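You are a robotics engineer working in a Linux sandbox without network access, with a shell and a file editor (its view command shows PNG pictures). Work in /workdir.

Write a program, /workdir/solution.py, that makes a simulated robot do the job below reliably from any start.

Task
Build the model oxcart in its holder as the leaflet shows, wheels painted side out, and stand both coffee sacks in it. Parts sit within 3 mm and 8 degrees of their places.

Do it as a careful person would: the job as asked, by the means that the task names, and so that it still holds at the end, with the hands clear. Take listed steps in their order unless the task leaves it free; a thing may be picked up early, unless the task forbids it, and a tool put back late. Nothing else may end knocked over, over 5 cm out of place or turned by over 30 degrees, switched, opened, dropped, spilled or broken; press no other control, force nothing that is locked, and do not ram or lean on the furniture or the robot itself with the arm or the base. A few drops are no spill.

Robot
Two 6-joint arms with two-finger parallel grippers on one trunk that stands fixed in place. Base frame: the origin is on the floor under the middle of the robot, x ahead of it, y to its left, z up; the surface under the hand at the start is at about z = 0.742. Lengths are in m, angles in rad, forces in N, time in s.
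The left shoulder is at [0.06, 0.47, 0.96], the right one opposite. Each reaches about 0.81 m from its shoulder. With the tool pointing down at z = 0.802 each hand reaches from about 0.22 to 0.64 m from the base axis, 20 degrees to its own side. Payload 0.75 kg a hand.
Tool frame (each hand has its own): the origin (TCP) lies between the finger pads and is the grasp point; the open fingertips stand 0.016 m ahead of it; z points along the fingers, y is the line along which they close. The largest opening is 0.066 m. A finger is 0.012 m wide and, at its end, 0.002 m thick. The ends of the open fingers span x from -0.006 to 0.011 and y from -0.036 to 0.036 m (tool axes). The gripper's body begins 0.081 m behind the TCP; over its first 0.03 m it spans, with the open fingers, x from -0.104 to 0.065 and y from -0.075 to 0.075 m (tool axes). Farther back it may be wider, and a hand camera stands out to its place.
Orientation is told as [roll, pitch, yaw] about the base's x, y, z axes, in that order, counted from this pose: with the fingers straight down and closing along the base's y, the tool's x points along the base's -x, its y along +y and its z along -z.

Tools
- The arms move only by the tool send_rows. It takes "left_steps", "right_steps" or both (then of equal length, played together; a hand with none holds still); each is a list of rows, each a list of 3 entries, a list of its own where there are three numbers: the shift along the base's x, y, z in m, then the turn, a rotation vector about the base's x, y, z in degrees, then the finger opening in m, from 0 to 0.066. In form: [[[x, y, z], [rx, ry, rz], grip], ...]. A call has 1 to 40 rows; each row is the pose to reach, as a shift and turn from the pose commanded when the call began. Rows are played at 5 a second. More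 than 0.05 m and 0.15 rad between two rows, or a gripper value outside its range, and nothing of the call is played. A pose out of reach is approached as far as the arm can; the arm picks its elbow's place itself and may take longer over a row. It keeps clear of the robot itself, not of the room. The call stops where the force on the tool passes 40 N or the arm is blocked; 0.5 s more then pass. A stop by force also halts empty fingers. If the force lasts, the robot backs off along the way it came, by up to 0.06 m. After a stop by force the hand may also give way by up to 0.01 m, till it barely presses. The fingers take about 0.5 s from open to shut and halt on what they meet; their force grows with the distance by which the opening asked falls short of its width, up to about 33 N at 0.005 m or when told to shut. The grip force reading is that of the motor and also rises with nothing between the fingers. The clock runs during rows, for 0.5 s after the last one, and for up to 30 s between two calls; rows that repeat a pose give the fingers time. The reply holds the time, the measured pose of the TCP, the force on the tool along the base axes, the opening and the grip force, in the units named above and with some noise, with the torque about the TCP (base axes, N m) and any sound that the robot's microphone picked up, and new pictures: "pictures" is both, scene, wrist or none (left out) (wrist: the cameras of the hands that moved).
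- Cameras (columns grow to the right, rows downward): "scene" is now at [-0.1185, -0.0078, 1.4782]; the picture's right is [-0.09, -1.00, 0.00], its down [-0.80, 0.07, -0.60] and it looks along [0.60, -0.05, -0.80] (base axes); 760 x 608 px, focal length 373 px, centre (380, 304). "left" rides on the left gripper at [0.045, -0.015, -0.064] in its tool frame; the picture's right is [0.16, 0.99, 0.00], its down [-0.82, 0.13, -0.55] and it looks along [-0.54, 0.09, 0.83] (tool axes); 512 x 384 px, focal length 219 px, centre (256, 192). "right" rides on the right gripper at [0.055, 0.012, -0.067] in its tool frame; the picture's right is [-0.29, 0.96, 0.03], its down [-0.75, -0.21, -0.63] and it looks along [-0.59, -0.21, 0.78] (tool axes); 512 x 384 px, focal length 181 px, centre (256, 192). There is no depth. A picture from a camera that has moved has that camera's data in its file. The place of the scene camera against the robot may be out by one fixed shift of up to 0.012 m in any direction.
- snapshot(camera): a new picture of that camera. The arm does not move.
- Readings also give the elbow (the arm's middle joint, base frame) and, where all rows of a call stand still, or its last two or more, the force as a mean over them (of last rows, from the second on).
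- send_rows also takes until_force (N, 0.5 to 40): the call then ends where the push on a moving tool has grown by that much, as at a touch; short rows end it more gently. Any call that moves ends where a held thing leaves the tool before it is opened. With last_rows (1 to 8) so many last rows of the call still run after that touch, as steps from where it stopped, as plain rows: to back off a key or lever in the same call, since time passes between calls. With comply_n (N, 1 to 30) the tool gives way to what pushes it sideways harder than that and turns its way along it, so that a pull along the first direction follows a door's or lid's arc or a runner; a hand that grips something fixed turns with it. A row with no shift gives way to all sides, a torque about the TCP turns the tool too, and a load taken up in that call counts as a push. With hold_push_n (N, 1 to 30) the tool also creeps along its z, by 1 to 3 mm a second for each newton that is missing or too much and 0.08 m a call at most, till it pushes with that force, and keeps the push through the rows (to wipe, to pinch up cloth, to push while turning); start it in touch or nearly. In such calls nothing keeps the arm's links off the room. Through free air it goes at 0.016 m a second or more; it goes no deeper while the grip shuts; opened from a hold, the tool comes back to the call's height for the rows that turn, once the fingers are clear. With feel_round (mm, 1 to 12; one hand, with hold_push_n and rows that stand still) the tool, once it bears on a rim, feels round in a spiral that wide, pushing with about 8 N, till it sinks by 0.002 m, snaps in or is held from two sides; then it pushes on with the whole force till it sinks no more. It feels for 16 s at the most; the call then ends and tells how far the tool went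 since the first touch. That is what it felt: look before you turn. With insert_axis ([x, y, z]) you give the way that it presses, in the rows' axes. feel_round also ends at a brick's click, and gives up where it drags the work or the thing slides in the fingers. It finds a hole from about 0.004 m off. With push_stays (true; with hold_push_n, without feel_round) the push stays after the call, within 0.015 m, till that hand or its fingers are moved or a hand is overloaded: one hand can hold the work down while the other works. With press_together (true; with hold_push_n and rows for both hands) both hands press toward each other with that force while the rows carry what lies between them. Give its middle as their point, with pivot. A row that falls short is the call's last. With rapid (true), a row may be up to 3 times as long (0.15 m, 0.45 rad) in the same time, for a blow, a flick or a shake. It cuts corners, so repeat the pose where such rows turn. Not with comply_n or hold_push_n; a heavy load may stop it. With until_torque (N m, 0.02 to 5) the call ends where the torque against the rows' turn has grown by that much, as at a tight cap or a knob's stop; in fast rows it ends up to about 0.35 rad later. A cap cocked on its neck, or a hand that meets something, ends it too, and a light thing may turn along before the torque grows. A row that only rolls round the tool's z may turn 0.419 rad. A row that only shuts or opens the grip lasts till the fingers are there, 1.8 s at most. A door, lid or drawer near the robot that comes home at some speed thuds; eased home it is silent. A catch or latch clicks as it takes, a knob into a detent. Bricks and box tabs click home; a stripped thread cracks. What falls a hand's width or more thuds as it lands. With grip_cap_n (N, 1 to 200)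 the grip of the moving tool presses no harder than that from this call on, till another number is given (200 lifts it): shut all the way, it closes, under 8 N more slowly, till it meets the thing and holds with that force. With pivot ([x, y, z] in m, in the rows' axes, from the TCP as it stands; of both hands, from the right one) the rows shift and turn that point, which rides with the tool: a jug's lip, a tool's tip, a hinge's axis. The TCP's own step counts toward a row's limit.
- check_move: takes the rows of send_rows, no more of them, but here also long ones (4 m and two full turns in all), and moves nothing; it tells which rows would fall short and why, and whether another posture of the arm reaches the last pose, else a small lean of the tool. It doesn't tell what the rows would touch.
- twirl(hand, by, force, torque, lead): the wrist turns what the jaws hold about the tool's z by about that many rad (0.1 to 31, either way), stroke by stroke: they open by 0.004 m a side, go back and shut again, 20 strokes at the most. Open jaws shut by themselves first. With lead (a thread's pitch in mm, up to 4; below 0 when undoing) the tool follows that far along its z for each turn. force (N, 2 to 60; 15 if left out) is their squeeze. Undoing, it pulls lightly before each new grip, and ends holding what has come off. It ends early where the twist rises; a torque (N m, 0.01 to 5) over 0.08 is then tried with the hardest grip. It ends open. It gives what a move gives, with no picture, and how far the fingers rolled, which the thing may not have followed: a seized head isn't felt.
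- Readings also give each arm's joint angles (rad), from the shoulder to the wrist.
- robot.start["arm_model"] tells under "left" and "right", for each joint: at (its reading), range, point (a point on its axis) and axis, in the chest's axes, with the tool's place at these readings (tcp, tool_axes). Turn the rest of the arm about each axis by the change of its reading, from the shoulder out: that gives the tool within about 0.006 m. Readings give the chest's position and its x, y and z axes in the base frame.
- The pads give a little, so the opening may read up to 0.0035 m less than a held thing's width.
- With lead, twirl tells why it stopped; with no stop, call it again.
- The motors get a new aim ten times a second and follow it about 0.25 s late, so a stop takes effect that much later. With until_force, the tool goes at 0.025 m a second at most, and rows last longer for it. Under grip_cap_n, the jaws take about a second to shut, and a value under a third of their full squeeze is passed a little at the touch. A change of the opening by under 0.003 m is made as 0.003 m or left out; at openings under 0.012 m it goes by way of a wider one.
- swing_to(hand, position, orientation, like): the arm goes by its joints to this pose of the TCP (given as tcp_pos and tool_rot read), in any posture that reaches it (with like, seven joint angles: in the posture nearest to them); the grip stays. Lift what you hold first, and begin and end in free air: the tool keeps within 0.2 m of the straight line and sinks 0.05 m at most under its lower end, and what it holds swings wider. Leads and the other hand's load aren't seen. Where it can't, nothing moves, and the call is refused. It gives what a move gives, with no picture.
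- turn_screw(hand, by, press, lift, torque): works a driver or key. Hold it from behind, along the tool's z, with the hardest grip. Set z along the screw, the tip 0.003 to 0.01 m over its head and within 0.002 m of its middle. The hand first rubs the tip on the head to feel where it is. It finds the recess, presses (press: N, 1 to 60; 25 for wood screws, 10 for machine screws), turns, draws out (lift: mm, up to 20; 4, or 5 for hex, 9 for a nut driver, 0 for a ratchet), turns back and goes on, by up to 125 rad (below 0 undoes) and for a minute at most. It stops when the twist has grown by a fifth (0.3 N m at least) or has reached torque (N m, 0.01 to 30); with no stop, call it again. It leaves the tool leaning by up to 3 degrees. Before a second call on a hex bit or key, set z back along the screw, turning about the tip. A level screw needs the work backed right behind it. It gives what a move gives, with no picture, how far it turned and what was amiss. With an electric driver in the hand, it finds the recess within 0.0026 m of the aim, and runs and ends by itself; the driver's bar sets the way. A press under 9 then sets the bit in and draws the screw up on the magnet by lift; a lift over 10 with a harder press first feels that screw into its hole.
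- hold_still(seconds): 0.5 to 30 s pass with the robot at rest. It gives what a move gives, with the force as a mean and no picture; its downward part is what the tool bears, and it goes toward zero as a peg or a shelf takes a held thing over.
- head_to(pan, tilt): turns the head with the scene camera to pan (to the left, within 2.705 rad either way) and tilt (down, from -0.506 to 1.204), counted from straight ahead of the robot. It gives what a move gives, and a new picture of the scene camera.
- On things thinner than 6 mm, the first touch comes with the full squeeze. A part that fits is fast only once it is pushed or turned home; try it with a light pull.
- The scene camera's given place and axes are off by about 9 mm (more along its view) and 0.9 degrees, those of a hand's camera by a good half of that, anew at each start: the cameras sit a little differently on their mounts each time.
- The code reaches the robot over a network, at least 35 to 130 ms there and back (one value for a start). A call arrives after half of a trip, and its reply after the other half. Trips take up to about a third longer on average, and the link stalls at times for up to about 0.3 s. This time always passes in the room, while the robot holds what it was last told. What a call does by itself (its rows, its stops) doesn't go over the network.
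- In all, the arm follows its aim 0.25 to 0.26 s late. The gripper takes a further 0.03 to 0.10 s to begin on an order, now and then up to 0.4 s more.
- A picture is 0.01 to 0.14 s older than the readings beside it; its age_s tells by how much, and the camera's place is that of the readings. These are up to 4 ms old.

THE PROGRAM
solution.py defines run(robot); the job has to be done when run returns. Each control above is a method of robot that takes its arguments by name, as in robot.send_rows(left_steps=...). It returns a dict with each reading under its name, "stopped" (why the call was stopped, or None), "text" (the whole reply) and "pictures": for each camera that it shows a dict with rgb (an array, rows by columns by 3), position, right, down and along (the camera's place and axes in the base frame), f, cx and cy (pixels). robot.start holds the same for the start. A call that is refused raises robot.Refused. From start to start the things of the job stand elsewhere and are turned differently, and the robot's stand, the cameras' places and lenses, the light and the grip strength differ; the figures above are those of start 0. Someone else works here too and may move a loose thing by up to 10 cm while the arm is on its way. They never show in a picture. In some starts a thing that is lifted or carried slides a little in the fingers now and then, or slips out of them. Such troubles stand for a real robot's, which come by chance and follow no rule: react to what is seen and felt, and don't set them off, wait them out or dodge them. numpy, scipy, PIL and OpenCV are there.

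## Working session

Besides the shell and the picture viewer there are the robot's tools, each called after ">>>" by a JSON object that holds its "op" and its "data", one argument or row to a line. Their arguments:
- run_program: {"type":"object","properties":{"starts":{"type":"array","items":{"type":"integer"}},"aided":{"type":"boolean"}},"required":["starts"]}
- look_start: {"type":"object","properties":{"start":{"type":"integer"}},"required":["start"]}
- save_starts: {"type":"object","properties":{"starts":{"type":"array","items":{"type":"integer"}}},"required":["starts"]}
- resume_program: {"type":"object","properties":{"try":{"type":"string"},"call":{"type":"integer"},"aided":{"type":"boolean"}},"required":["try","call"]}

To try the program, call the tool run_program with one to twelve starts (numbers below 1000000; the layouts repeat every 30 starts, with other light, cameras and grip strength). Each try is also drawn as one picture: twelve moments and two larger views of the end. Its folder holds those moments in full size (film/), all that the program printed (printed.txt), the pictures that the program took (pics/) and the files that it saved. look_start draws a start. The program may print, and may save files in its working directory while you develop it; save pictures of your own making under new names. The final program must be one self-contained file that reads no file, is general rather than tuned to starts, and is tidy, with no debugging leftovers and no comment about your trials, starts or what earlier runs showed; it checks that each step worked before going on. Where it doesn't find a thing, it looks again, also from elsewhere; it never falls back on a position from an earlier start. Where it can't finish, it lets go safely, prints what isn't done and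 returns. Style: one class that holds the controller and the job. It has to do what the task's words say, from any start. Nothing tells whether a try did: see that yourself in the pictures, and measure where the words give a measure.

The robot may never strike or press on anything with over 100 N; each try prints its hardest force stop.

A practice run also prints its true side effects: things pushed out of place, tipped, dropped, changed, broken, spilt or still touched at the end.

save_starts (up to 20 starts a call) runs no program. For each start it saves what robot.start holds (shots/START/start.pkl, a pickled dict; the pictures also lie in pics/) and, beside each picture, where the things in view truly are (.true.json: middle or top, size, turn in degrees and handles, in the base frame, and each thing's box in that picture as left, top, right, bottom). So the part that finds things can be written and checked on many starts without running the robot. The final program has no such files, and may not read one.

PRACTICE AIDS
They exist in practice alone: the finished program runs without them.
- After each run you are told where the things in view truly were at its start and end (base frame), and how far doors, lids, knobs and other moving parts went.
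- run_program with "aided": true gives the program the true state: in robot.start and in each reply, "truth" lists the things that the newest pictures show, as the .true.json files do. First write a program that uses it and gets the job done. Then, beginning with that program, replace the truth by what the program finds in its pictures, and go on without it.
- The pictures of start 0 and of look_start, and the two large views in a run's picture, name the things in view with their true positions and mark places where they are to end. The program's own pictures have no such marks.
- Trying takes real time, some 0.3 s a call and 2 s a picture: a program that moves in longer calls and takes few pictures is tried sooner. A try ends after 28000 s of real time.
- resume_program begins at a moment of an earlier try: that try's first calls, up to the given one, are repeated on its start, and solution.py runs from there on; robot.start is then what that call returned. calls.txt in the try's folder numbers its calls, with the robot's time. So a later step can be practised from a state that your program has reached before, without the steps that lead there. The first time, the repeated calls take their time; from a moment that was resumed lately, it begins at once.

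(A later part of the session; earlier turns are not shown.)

View /workdir/tmp/m.png

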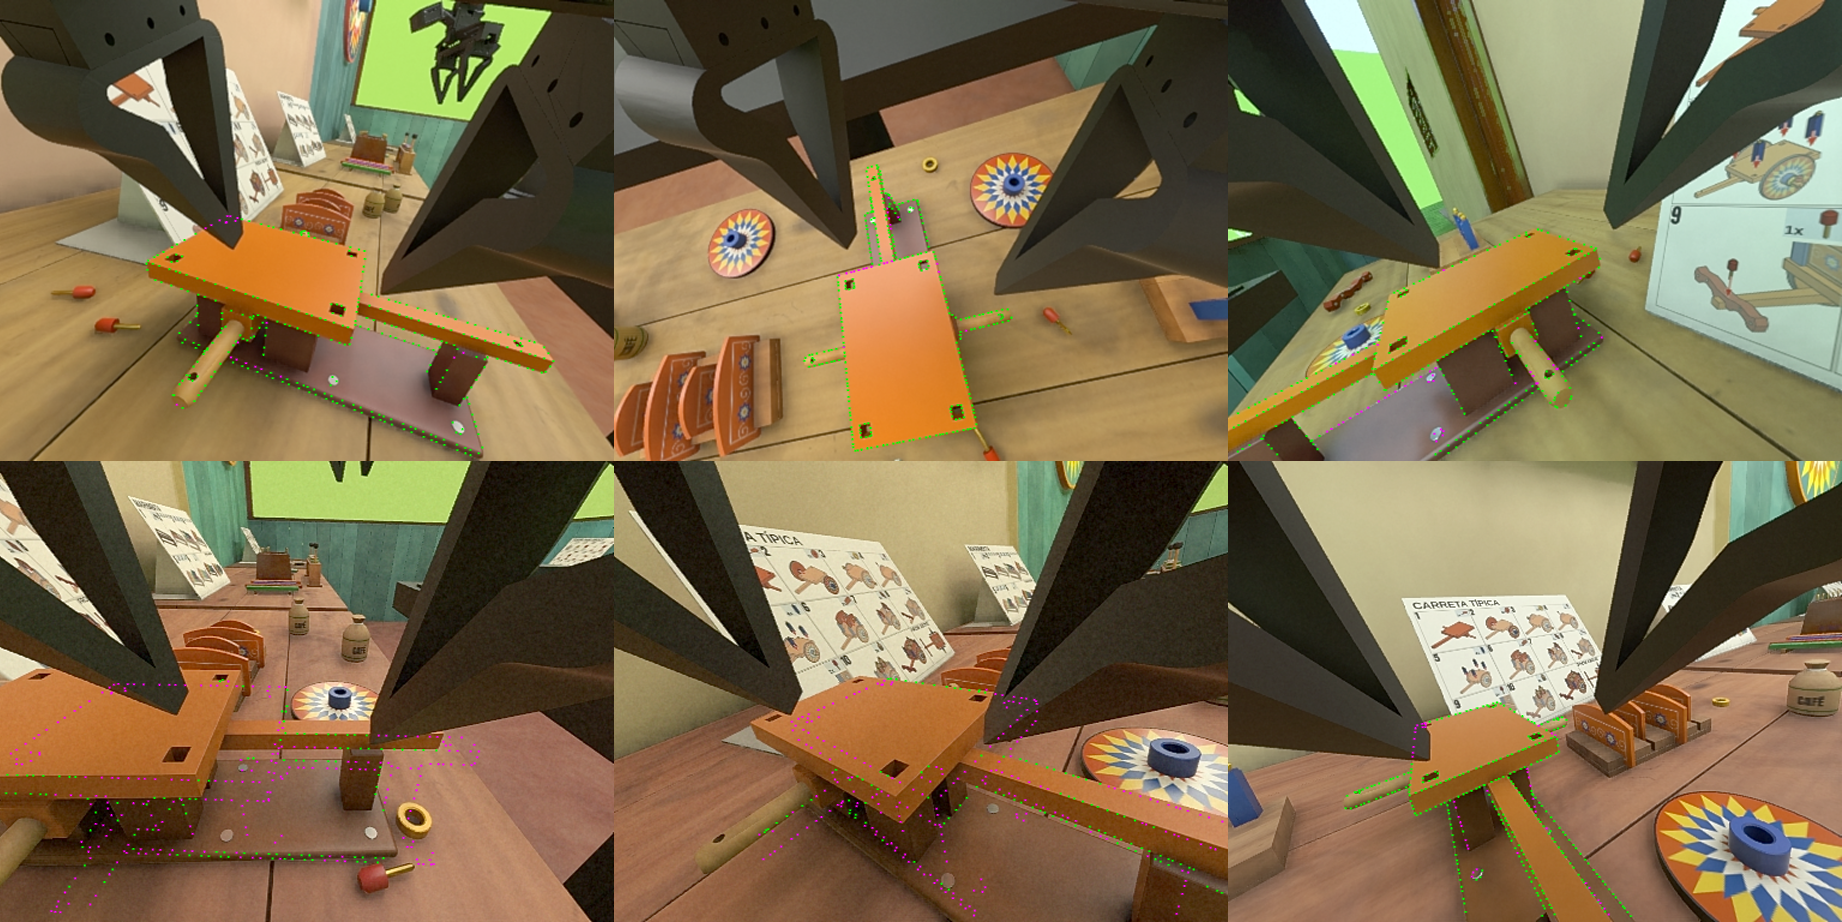

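```bash
cd /workdir && ls && ls src dev tmp | head -80 && cat src/10_geom.py && cat src/20_solids.py
```

```text
dev
pics
runs
shots
solution.py
src
start0
tmp
dev:
base0.py
bundle.py
off.py
par.json
shapes_p.py

src:
10_geom.py
20_solids.py
30_vision.py

tmp:
Ws.pkl
all.txt
an.py
an2.py
b1.py
ba0.py
crop.py
f2.py
fing.py
k.py
lf.py
ls.py
m.png
m2.png
mont.py
pk.py
st.py
top.py
"""Builds the model oxcart with two soft arms, guided by model-based vision."""
import itertools
from types import SimpleNamespace as Record

import cv2
import numpy as np
from scipy.spatial import ConvexHull

MM = 0.001
DEG = np.pi / 180
UP = np.array([0.0, 0.0, 1.0])
norm = np.linalg.norm


# ---------------------------------------------------------------- poses

def turn(vector):
    return cv2.Rodrigues(np.array(vector, float))[0]


def turn_vector(rotation):
    r = rotation
    skew = 0.5 * np.array([r[2, 1] - r[1, 2], r[0, 2] - r[2, 0], r[1, 0] - r[0, 1]])
    sine, cosine = norm(skew), 0.5 * (r[0, 0] + r[1, 1] + r[2, 2] - 1)
    if sine < 1e-6:
        return skew if cosine > 0 else cv2.Rodrigues(r[:3, :3].copy())[0].ravel()
    return skew * np.arctan2(sine, cosine) / sine


def rx(angle):
    return turn([angle, 0, 0])


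def ry(angle):
    return turn([0, angle, 0])


def rz(angle):
    return turn([0, 0, angle])


def pose(rotation=None, place=(0, 0, 0)):
    result = np.eye(4)
    if rotation is not None:
        result[:3, :3] = rotation
    result[:3, 3] = place
    return result


def shift(vector):
    return pose(place=vector)


def inverse(frame):
    back = frame[:3, :3].T
    return pose(back, -back @ frame[:3, 3])


def nudged(frame, twist):
    """The frame shifted by twist[:3] and turned about its own origin by twist[3:]."""
    return pose(turn(twist[3:]) @ frame[:3, :3], frame[:3, 3] + twist[:3])


def twist_between(start, end):
    return np.r_[end[:3, 3] - start[:3, 3], turn_vector(end[:3, :3] @ start[:3, :3].T)]


def apply(frame, points):
    return np.asarray(points, float) @ frame[:3, :3].T + frame[:3, 3]


def unit(vector):
    return vector / (norm(vector, axis=-1, keepdims=True) + 1e-12)


def wrap(angle, period=2 * np.pi):
    return (angle + period / 2) % period - period / 2


def bearing(vector):
    return np.arctan2(vector[1], vector[0])


def angle_between(a, b):
    return np.arccos(np.clip(unit(a) @ unit(b), -1, 1))


def aim(heading, lean, roll=0.0):
    """Tool axes with the fingers leaning from straight down toward a heading."""
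    return rz(heading) @ ry(np.pi - lean) @ rz(roll)


# ---------------------------------------------------------------- shapes (in mm)

def ring(radius, z=0.0, count=24, x=0.0, y=0.0):
    a = (np.arange(count) + 0.5) * 2 * np.pi / count
    return np.c_[x + radius * np.cos(a), y + radius * np.sin(a), np.full(count, z)]


def box(xs, ys, zs):
    spans = [(-s, s) if np.isscalar(s) else s for s in (xs, ys, zs)]
    return np.array(list(itertools.product(*spans)), float)


def lathe(profile, count=24):
    return np.vstack([ring(radius, z, count) for radius, z in profile])


def slab(outline, half):
    return np.array([(x, y, z) for x, z in outline for y in (-half, half)], float)


def hull(points):
    """The bounding planes of a convex solid, and its edges with their two face normals."""
    mesh = ConvexHull(points)
    planes, edges = mesh.equations, []
    for face, neighbours in enumerate(mesh.neighbors):
        for corner, other in enumerate(neighbours):
            if other > face and planes[face, :3] @ planes[other, :3] < 0.99999:
                a, b = points[np.delete(mesh.simplices[face], corner)]
                edges.append((a, b, planes[face, :3], planes[other, :3]))
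    return np.unique(planes.round(5), axis=0), edges


def make_shape(solids, marks=(), spacing=1.0):
    """A model made of painted convex solids and of outlines drawn on their faces.

    A mark is (outline, face normal, paint inside), counter-clockwise about the normal.
    """
    hulls = [hull(points) for points, _ in solids]
    rows = []

    def sample(a, b, first, second, outward, kind, paint, owner):
        length = norm(b - a)
        count = max(1, round(length / spacing))
        shared = np.r_[(b - a) / length, first, second, outward, length / count, kind, PAINTS.index(paint), owner]
        rows.append(np.c_[a + np.outer((np.arange(count) + 0.5) / count, b - a), np.tile(shared, (count, 1))])

    for owner, ((_, paint), (_, edges)) in enumerate(zip(solids, hulls)):
        for a, b, first, second in edges:
            kind = CREASE if first @ second < 0.6 and paint != "black" else SMOOTH
            sample(a, b, first, second, unit(first + second), kind, paint, owner)
    for outline, normal, paint in marks:
        for a, b in zip(outline, np.roll(outline, -1, axis=0)):
            sample(a, b, normal, normal, unit(np.cross(b - a, normal)), MARK, paint, -1)
    rows = np.vstack(rows)
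    planes = np.vstack([h[0] for h in hulls])
    firsts = np.cumsum([0] + [len(h[0]) for h in hulls[:-1]])
    outside = np.maximum.reduceat(rows[:, :3] @ planes[:, :3].T + planes[:, 3], firsts, axis=1)
    owner = rows[:, 18].astype(int)
    outside[np.arange(len(rows)), owner] = 1
    rows = rows[(outside.min(axis=1) > 0.05) | (owner < 0)]
    corners = np.vstack([points for points, _ in solids])
    middle = (corners.min(axis=0) + corners.max(axis=0)) / 2
    return Record(solids=solids, planes=planes, firsts=firsts, middle=middle, corners=corners,
                  radius=norm(corners - middle, axis=1).max(), at=rows[:, :3], along=rows[:, 3:6],
                  first=rows[:, 6:9], second=rows[:, 9:12], outward=rows[:, 12:15], length=rows[:, 15],
                  kind=rows[:, 16].astype(int), paint=rows[:, 17].astype(int),
                  rank=np.arange(len(rows)) * 0.6180339887 % 1)


def distance_to(shape, points):
    """A lower bound of the points' distance from the shape, negative inside."""
    reach = points @ shape.planes[:, :3].T + shape.planes[:, 3]
    return np.maximum.reduceat(reach, shape.firsts, axis=1).min(axis=1)


def hidden_by(shape, eye, points, swell=0.0):
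    """Which points the shape hides from the eye."""
    rays = points - eye
    nearest = np.clip(rays @ (shape.middle - eye) / (rays * rays).sum(axis=1), 0, 1)
    result = norm(eye + rays * nearest[:, None] - shape.middle, axis=1) < shape.radius + swell
    if result.any():
        height = (shape.planes[:, :3] @ eye + shape.planes[:, 3] - swell).astype(np.float32)
        slope = (rays[result] @ shape.planes[:, :3].T + 1e-9).astype(np.float32)
        crossing = -height / slope
        enter = np.maximum.reduceat(np.where(slope < 0, crossing, 0), shape.firsts, axis=1)
        leave = np.minimum.reduceat(np.where(slope > 0, crossing, 1), shape.firsts, axis=1)
        result[result] = ((enter < np.minimum(leave, 1)) & (leave > 0)).any(axis=1)
    return result


SMOOTH, CREASE, MARK = range(3)
COLOURS = {"plain": (120, 120, 120), "black": (35, 35, 33), "hole": (60, 30, 15), "orange": (205, 100, 25),
           "blue": (40, 65, 130), "yellow": (210, 165, 35), "red": (165, 45, 30), "brass": (140, 105, 25),
           "pale": (185, 135, 65), "brown": (105, 62, 45), "burlap": (135, 108, 58), "white": (210, 205, 190)}
PAINTS = list(COLOURS)
```

```bash
cd /workdir && cat src/30_vision.py && cat dev/shapes_p.py && cat dev/par.json
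```

```text
# ---------------------------------------------------------------- matching models to pictures

def chroma(colours):
    colours = np.asarray(colours, np.float32) + 6
    return colours / colours.sum(axis=-1, keepdims=True)


def likeness(colours, paint):
    """How well colours (..., 3) agree with a paint, allowing for shade and sheen."""
    hue = chroma(paint) - 1 / 3
    depth = norm(hue, axis=-1)
    seen = chroma(colours) - 1 / 3
    along = (seen * hue).sum(axis=-1) / (depth + 1e-6)
    across = np.maximum((seen * seen).sum(axis=-1) - along ** 2, 0)
    return np.exp(-0.5 * (across / 0.06 ** 2 + (along - depth) ** 2 / (0.04 + 0.25 * depth) ** 2))


def project(view, points):
    """Pixels of points that are given in the camera's axes."""
    return points[..., :2] / np.maximum(points[..., 2:], 1e-4) * view.f + view.centre


def look_up(image, pixels):
    pixels = np.ascontiguousarray(pixels, np.float32)
    return cv2.remap(image, pixels, None, cv2.INTER_LINEAR, borderMode=cv2.BORDER_REPLICATE)


def visible_edges(view, shape, placed, screens, pitch=2.0, most=450):
    """Samples of the shape's edges that show in the view; placed maps mm to camera axes."""
    eye = np.linalg.inv(placed)[:3, 3]
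    sight = unit(eye - shape.at)
    first, second = (sight * shape.first).sum(axis=1), (sight * shape.second).sum(axis=1)
    outline = first * second < 0
    index = np.flatnonzero(outline | ((shape.kind != SMOOTH) & (np.minimum(first, second) > 0.12)))
    at, along = apply(placed, shape.at[index]), shape.along[index] @ placed[:3, :3].T
    pixel = project(view, at)
    span = norm(project(view, at + along) - pixel, axis=1) * shape.length[index]
    span *= (at[:, 2] > 0.04) & (pixel > 4).all(axis=1) & (pixel < np.array(view.rgb.shape[1::-1]) - 5).all(axis=1)
    index = index[shape.rank[index] * max(pitch, span.sum() / most) < span]
    lifted = shape.at[index] + 0.3 * unit(shape.first[index] + shape.second[index])
    keep = ~hidden_by(shape, eye, lifted)
    for other, other_placed, swell in screens:
        back = np.linalg.inv(other_placed)
        keep[keep] = ~hidden_by(other, back[:3, 3], apply(back @ placed, lifted[keep]), swell)
    index = index[keep]
    at = apply(placed, shape.at[index])
    plane = np.cross(at, shape.along[index] @ placed[:3, :3].T)
    plane *= (np.sign((plane * (shape.outward[index] @ placed[:3, :3].T)).sum(axis=1))
              / norm(plane[:, :2], axis=1))[:, None]
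    lever = (plane * view.f / at[:, 2:])[:, :, None] * np.c_[shape.at[index], np.ones(len(index))][:, None, :]
    return Record(index=index, pixel=project(view, at), normal=plane[:, :2], lever=lever.reshape(-1, 12),
                  paint=shape.paint[index], crease=(shape.kind[index] == CREASE) & ~outline[index])


def find_steps(view, edges, reach, masked):
    """Rates each place across each edge sample as the true edge, and keeps the best few."""
    offsets = np.arange(-reach - 2, reach + 2.1, 0.5)
    pixels = edges.pixel[:, None] + edges.normal[:, None] * offsets[:, None]
    sideways = edges.normal[:, None, ::-1] * [0.8, -0.8]
    colour = sum(look_up(view.rgb, pixels + k * sideways) for k in (-1, 0, 1)) / 3
    inner, outer = colour[:, 1:-7], colour[:, 7:-1]
    change = colour[:, 6:-2] - colour[:, 2:-6]
    change = change - 0.4 * change.mean(axis=2, keepdims=True)
    contrast = norm(change, axis=2)
    floor = 3 + 0.04 * (inner + outer).mean(axis=2)
    paint = view.palette[edges.paint][:, None]
    inside, outside = likeness(inner, paint), likeness(outer, paint)
    fits = np.where(edges.crease[:, None], 0.1 + 0.6 * np.sqrt(inside * outside),
                    0.1 + 0.5 * inside + 0.5 * np.clip(2 * (inside - outside), -0.1, 0.8))
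    darker = np.clip(0.3 + 3 * np.log((outer.max(axis=2) + 8) / (inner.max(axis=2) + 8)), 0.03, 1)
    fits = np.where(np.isin(edges.paint, (PAINTS.index("hole"), PAINTS.index("black")))[:, None]
                    & ~edges.crease[:, None], darker, fits)
    fits[edges.paint == PAINTS.index("plain")] = 0.6
    rating = fits * contrast ** 2 / (contrast ** 2 + floor ** 2)
    if masked:
        rating *= look_up(view.clear, pixels[:, 4:-4])
    before, here, after = contrast[:, :-2], contrast[:, 1:-1], contrast[:, 2:]
    rating = rating[:, 1:-1] * ((here >= before) & (here > after))
    place = offsets[5:-5] + 0.25 * np.clip((after - before) / (2 * here - before - after + 1e-6), -1, 1)
    best = np.argsort(-rating, axis=1)[:, :3 + int(reach) // 4]
    edges.place, edges.rating = np.take_along_axis(place, best, 1), np.take_along_axis(rating, best, 1)


def support(place, rating, moved, blur):
    """How well the found steps back each edge sample when it is moved by so many pixels."""
    return rating * np.exp(-0.5 * ((place - moved[:, None]) / blur) ** 2)


def settle_fit(slopes, place, rating, weight, origin, step, blurs):
    """Iterates soft matches and least squares under a unit prior about -origin."""
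    for blur in blurs:
        moved = slopes @ step
        share = support(place, rating, moved, blur)
        share /= share.sum(axis=1, keepdims=True) + 0.15
        trust = weight / max(blur * 0.6, 0.4) ** 2
        information = slopes.T @ (slopes * (trust * share.sum(axis=1))[:, None]) + np.eye(len(step))
        step = np.linalg.solve(information, slopes.T @ (trust * (share * place).sum(axis=1)) - origin)
    merit = weight @ np.log(1 + support(place, rating, slopes @ step, 0.8).max(axis=1) / 0.15)
    return merit - 0.25 * ((origin + step) ** 2).sum(), step, information


def likely_steps(slopes, place, rating, weight, rng, count=3000):
    """The best few of many draws from the prior, taken along the ways that move the picture most."""
    _, strength, ways = np.linalg.svd(slopes * np.sqrt(weight / weight.sum())[:, None], full_matrices=False)
    ways = ways[:max(1, min(4, (strength > 1.2).sum()))]
    blur = np.clip(strength[0] / 4, 1.5, 3)
    reach = int(np.abs(place).max()) + 6
    grid = np.arange(-reach, reach + 1, dtype=np.float32)
    table = (rating[:, :, None] * np.exp(-0.5 * ((place[:, :, None] - grid) / blur) ** 2)).max(axis=1)
    draws = rng.normal(size=(count, len(ways))) * 1.2
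    moved = np.clip(np.rint(draws @ (ways @ slopes.T)).astype(int) + reach, 0, 2 * reach)
    merit = table[np.arange(len(table)), moved] @ weight - 0.1 * (draws ** 2).sum(axis=1)
    steps = []
    for _ in range(6):
        best = merit.argmax()
        steps.append(draws[best] @ ways)
        merit[norm((draws - draws[best]) * strength[:len(ways)], axis=1) < 1.5 * blur] = -np.inf
    return steps


def fit_models(sights, place_all, mean, covariance, rounds=3):
    """Finds the unknowns that lay the models on the pictures.

    place_all(values) gives each sight's model-to-camera matrix. Returns the values and their
    covariance, and notes on each sight how much of it shows and how well it agrees.
    """
    spread, axes = np.linalg.eigh(covariance)
    root = axes * np.sqrt(np.maximum(spread, 1e-16))
    placed = place_all(mean)
    change = np.stack([(place_all(mean + 1e-5 * e) - placed)[:, :3].reshape(-1, 12) / 1e-5
                       for e in np.eye(len(mean))], axis=2) @ root
    state, information = np.zeros(len(mean)), np.eye(len(mean))
    rng = np.random.default_rng(0)
    for stage in range(rounds):
        shown = []
        for sight, matrix, slope in zip(sights, place_all(mean + root @ state), change):
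            edges = visible_edges(sight.view, sight.shape, matrix, sight.screens(mean + root @ state))
            sight.edges, sight.count, sight.score = edges, len(edges.index), 0.0
            if sight.count >= 6:
                edges.slopes = edges.lever @ slope
                doubt = np.percentile(norm(edges.slopes, axis=1), 80)
                find_steps(sight.view, edges, int(np.clip(3 * doubt + 2, 4, (45, 8, 4)[min(stage, 2)])), sight.masked)
                edges.weight = np.full(sight.count, sight.weight / (2 + sight.count / 60))
                shown.append(sight)
        if not shown:
            return mean, covariance
        data = [np.concatenate([getattr(s.edges, name) for s in shown]) for name in ("slopes", "place", "rating", "weight")]
        starts = [np.zeros(len(mean))]
        if stage == 0 and np.percentile(norm(data[0], axis=1), 90) > 1.5:
            starts += likely_steps(*data, rng)
        blurs = ((3, 2.2, 1.6, 1.2, 0.9, 0.8), (1.6, 1.2, 0.9, 0.7), (0.8, 0.65, 0.6))[min(stage, 2)]
        _, step, information = max((settle_fit(*data, state, start, blurs) for start in starts), key=lambda r: r[0])
        state = state + step
        for sight in shown:
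            edges = sight.edges
            edges.backing = support(edges.place, edges.rating, edges.slopes @ step, 0.9).max(axis=1)
            sight.score = np.minimum(edges.backing / 0.4, 1).mean()
    return mean + root @ state, root @ np.linalg.solve(information, root.T)

# parametric shapes for measuring
PAR=dict(
cart=dict(L=70,W=48,T=12,sx=59,sy=37,so=4.3,pe=-194,pw=6.5,pt=-14,pb=-25,ph=-177,pr=2.3,ah=92,ar=5.5,at=101,ch=3,cr=4,ac=-24,hr=2.2,bx=10.4,by=52.5,bb=-33,px=62,pm=-170,py=38,pz=-75,s1=-68,s2=-156,s3=27.3,sr=4,ux=48,ui=12,uy=28.5,vx=-142,vm=-162,vy=10.5,H=81),
wheel=dict(R=55,t=8,hr=11,ht=24,br=6,y1=51,y2=36,b1=36,b2=27,b3=19,rr=54),
collar=dict(R=11,t=9,br=6),
pin=dict(hr=6,h1=10,tr=3.5,h=14,sr=1.7,sl=20,tl=3,tp=.7),
post=dict(w=8,h=55,gd=4,gw=3,tw=4,tl=10,fr=5,f0=3.5,f1=5,f2=12),
side=dict(L=55.3,t=2.5,h=46,H=57,m=54.3),end=dict(L=33.3,t=2.5,h=46,H=57,m=54.3),
yoke=dict(L=66,w=7.5,cw=8,nx=7,nz=6,cx=12,cz=18,x1=15,x2=25,x3=42,x4=52,a1=9,e=14,e2=17,H=22,hr=2.3),
sack=dict(r0=18,r1=21.5,z1=12,r2=21,z2=40,r3=16,z3=52,r4=7,z4=61,r5=10,H=71),
block=dict(L=95,W=50,H=24,hy=-25,hx=45,hr=2.3),rack=dict(L=85,W=42,H=18,sw=3.2),
finger=dict(ax=5,az=16,bx=-2,bz=14.1,by=0,ay=0,th=2,cx=16.8,cy=4.9,cz=-38.5,dy=22.4,ex=-28,ey=7,ez=-51,jx=22.3,jy=6,oy=25,j1=-44,j2=-54,hz=-59.3,mx=-21,mz=-59))
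def cart(p):
    s=[(box(p.L,p.W,(-p.T,0)),'orange'),(box((p.pe,-50),p.pw,(p.pb,p.pt)),'orange'),(box(p.bx,p.by,(p.bb,-p.T)),'orange'),
       (lathe([(p.cr,-p.at),(p.ar,p.ch-p.at),(p.ar,p.at-p.ch),(p.cr,p.at)])@rx(np.pi/2).T+[0,0,p.ac],'pale'),
       (box((p.pm,p.px),p.py,(-p.H,p.pz)),'brown'),(box((p.ui,p.ux),p.uy,(p.pz,-p.T)),'brown'),(box((-p.ux,-p.ui),p.uy,(p.pz,-p.T)),'brown'),(box((p.vm,p.vx),p.vy,(p.pz,p.pb)),'brown')]
    m=[(ring(p.so*2**.5,0,4,x,y),UP,'hole') for x in(-p.sx,p.sx) for y in(-p.sy,p.sy)]+[(ring(p.pr,p.pt,12,p.ph),UP,'hole')]
    for y in(-p.ah,p.ah):
        r=ring(p.hr,0,12,0,y);r[:,2]=p.ac+np.sqrt(p.ar**2-r[:,0]**2);m.append((r,UP,'hole'))
    m+=[(ring(p.sr,p.pz+.3,12,x,y),UP,'white') for x in(p.s1,p.s2) for y in(-p.s3,p.s3)]
    return make_shape(s,m)
def star(r1,r2,z,ph=0):
    a=(np.arange(32)+ph)*np.pi/16;r=np.tile([r1,r2],16);return np.c_[r*np.cos(a),r*np.sin(a),np.full(32,z)]
def wheel(p):
    d=[np.array([[r*np.cos(a),r*np.sin(a),p.t] for r,a in((p.b3,0),(p.b2,-np.pi/16),(p.b1,0),(p.b2,np.pi/16))])@rz((2*k+1)*np.pi/16).T for k in range(16)]
    return make_shape([(lathe([(p.R,0),(p.R,p.t)],64),'black'),(lathe([(p.hr,p.t),(p.hr,p.ht)]),'blue')],[(ring(p.br,p.ht),UP,'hole'),(star(p.y1,p.y2,p.t),UP,'yellow')]+[(x,UP,'blue') for x in d])
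def collar(p): return make_shape([(lathe([(p.R,0),(p.R,p.t)]),'yellow')],[(ring(p.br,p.t),UP,'hole'),(ring(p.br,0)[::-1],-UP,'hole')])
def pin(p): return make_shape([(lathe([(p.hr,0),(p.hr,p.h1),(p.tr,p.h)]),'red'),(lathe([(p.tp,-p.sl),(p.sr,p.tl-p.sl),(p.sr,0)],16),'brass')])
def post(p):
    w,c,g,z=p.w,p.w-p.gd,p.gw,(0,p.h)
    return make_shape([(box((-w,c),(-w,c),z),'blue'),(box((c,w),(-w,-g),z),'blue'),(box((-w,-g),(c,w),z),'blue'),(box((g,w),(g,w),z),'blue'),(np.vstack([box(p.tw,p.tw,(1-p.tl,0)),box(p.tw-1,p.tw-1,(-p.tl,0))]),'pale'),(lathe([(p.f0,p.h),(p.fr,p.h+p.f1),(.5,p.h+p.f2)],16),'yellow')])
def side(p): return make_shape([(slab([(-p.L,0),(p.L,0)]+[(p.L*u,np.interp(u*u,[0,.25,1],[p.H,p.m,p.h])) for u in np.linspace(-1,1,9)],p.t),'orange')])
end=side
def yoke(p):
    s=[(box(p.cx,p.cw,(p.nz,p.cz)),'red')]
    for k in(-1,1):
        for o in([(p.nx,0),(p.x1,0),(p.x2,p.a1),(p.x2,p.H),(p.cx,p.cz),(p.nx,p.nz)],[(p.x2,p.a1),(p.x3,p.a1),(p.x3,p.H),(p.x2,p.H)],[(p.x3,p.a1),(p.x4,0),(p.L,0),(p.L,p.e),(p.x4+4,p.e2),(p.x3,p.H)]):
            s.append((slab(o,p.w)*[k,1,1],'red'))
    return make_shape(s,[(ring(p.hr,p.cz,12),UP,'hole')])
def sack(p): return make_shape([(lathe([(p.r0,0),(p.r1,p.z1),(p.r2,p.z2),(p.r3,p.z3),(p.r4,p.z4)]),'burlap'),(lathe([(p.r4,p.z4),(p.r5,p.H)]),'burlap')])
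def block(p): return make_shape([(box(p.L,p.W,(0,p.H)),'pale')],[(ring(p.hr,p.H,12,x,p.hy),UP,'hole') for x in(-p.hx,0,p.hx)])
def rack(p): return make_shape([(box(p.W,p.L,(0,p.H)),'plain')])
def finger(p):
    w=np.array([(p.ax,p.ay,p.az),(p.bx,p.by,p.bz),(p.ax,p.ay+p.th,p.az),(p.bx,p.by+p.th,p.bz),(p.cx,p.cy,p.cz),(p.cx,p.dy,p.cz),(p.ex,p.ey,p.ez),(p.ex,p.oy,p.ez)])
    b=np.array([(x,y,z) for x,z in((p.cx,p.cz),(p.jx-.6,p.j1),(p.jx+.3,(p.j1+p.j2)/2),(p.jx-.6,p.j2),(p.cx,p.hz),(0,-50)) for y in(p.jy,p.oy)])
    return make_shape([(w,'black'),(b,'black'),(box((p.mx,p.cx),(7,p.oy),(-82,-50)),'black')])
def build(n,**k): return globals()[n](Record(**{**PAR[n],**k}))
{"cart": {"L": 70.0, "W": 48.59, "T": 13.19, "sx": 58.4, "sy": 37.09, "so": 4.33, "pe": -194.84, "pw": 6.81, "pt": -13.77, "pb": -25.12, "ph": -177.48, "pr": 2.32, "ah": 92.09, "ar": 5.24, "at": 101.28, "ch": 2.99, "cr": 4.3, "ac": -24.51, "hr": 2.04, "bx": 10.48, "by": 52.13, "bb": -33.5, "px": 62.52, "pm": -170.01, "py": 38.32, "pz": -76.12, "s1": -67.67, "s2": -156.06, "s3": 27.37, "sr": 3.66, "ux": 48.37, "ui": 11.29, "uy": 28.96, "vx": -141.79, "vm": -160.67, "vy": 11.24, "H": 81.0}, "wheel": {"R": 55.0, "t": 8.0, "hr": 11.0, "ht": 24.0, "br": 6.0, "y1": 51.0, "y2": 36.0, "b1": 36.0, "b2": 27.0, "b3": 19.0, "rr": 54.0}, "collar": {"R": 11.0, "t": 9.0, "br": 6.0}, "pin": {"hr": 6.0, "h1": 10.0, "tr": 3.5, "h": 14.0, "sr": 1.7, "sl": 20.0, "tl": 3.0, "tp": 0.7}, "post": {"w": 8.0, "h": 55.0, "gd": 4.0, "gw": 3.0, "tw": 4.0, "tl": 10.0, "fr": 5.0, "f0": 3.5, "f1": 5.0, "f2": 12.0}, "side": {"L": 55.3, "t": 2.5, "h": 46.0, "H": 57.0, "m": 54.3}, "end": {"L": 33.3, "t": 2.5, "h": 46.0, "H": 57.0, "m": 54.3}, "yoke": {"L": 66.0, "w": 7.5, "cw": 8.0, "nx": 7.0, "nz": 6.0, "cx": 12.0, "cz": 18.0, "x1": 15.0, "x2":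 25.0, "x3": 42.0, "x4": 52.0, "a1": 9.0, "e": 14.0, "e2": 17.0, "H": 22.0, "hr": 2.3}, "sack": {"r0": 18.0, "r1": 21.5, "z1": 12.0, "r2": 21.0, "z2": 40.0, "r3": 16.0, "z3": 52.0, "r4": 7.0, "z4": 61.0, "r5": 10.0, "H": 71.0}, "block": {"L": 95.0, "W": 50.0, "H": 24.0, "hy": -25.0, "hx": 45.0, "hr": 2.3}, "rack": {"L": 85.0, "W": 42.0, "H": 18.0, "sw": 3.2}, "finger": {"ax": 5.59, "az": 12.81, "bx": -3.96, "bz": 12.27, "by": -0.2, "ay": 0.02, "th": 1.6, "cx": 16.26, "cy": 4.66, "cz": -39.0, "dy": 23.83, "ex": -26.15, "ey": 5.77, "ez": -51.67, "jx": 22.04, "jy": 5.64, "oy": 24.93, "j1": -43.94, "j2": -54.16, "hz": -59.05, "mx": -19.9, "mz": -59.0}}
```

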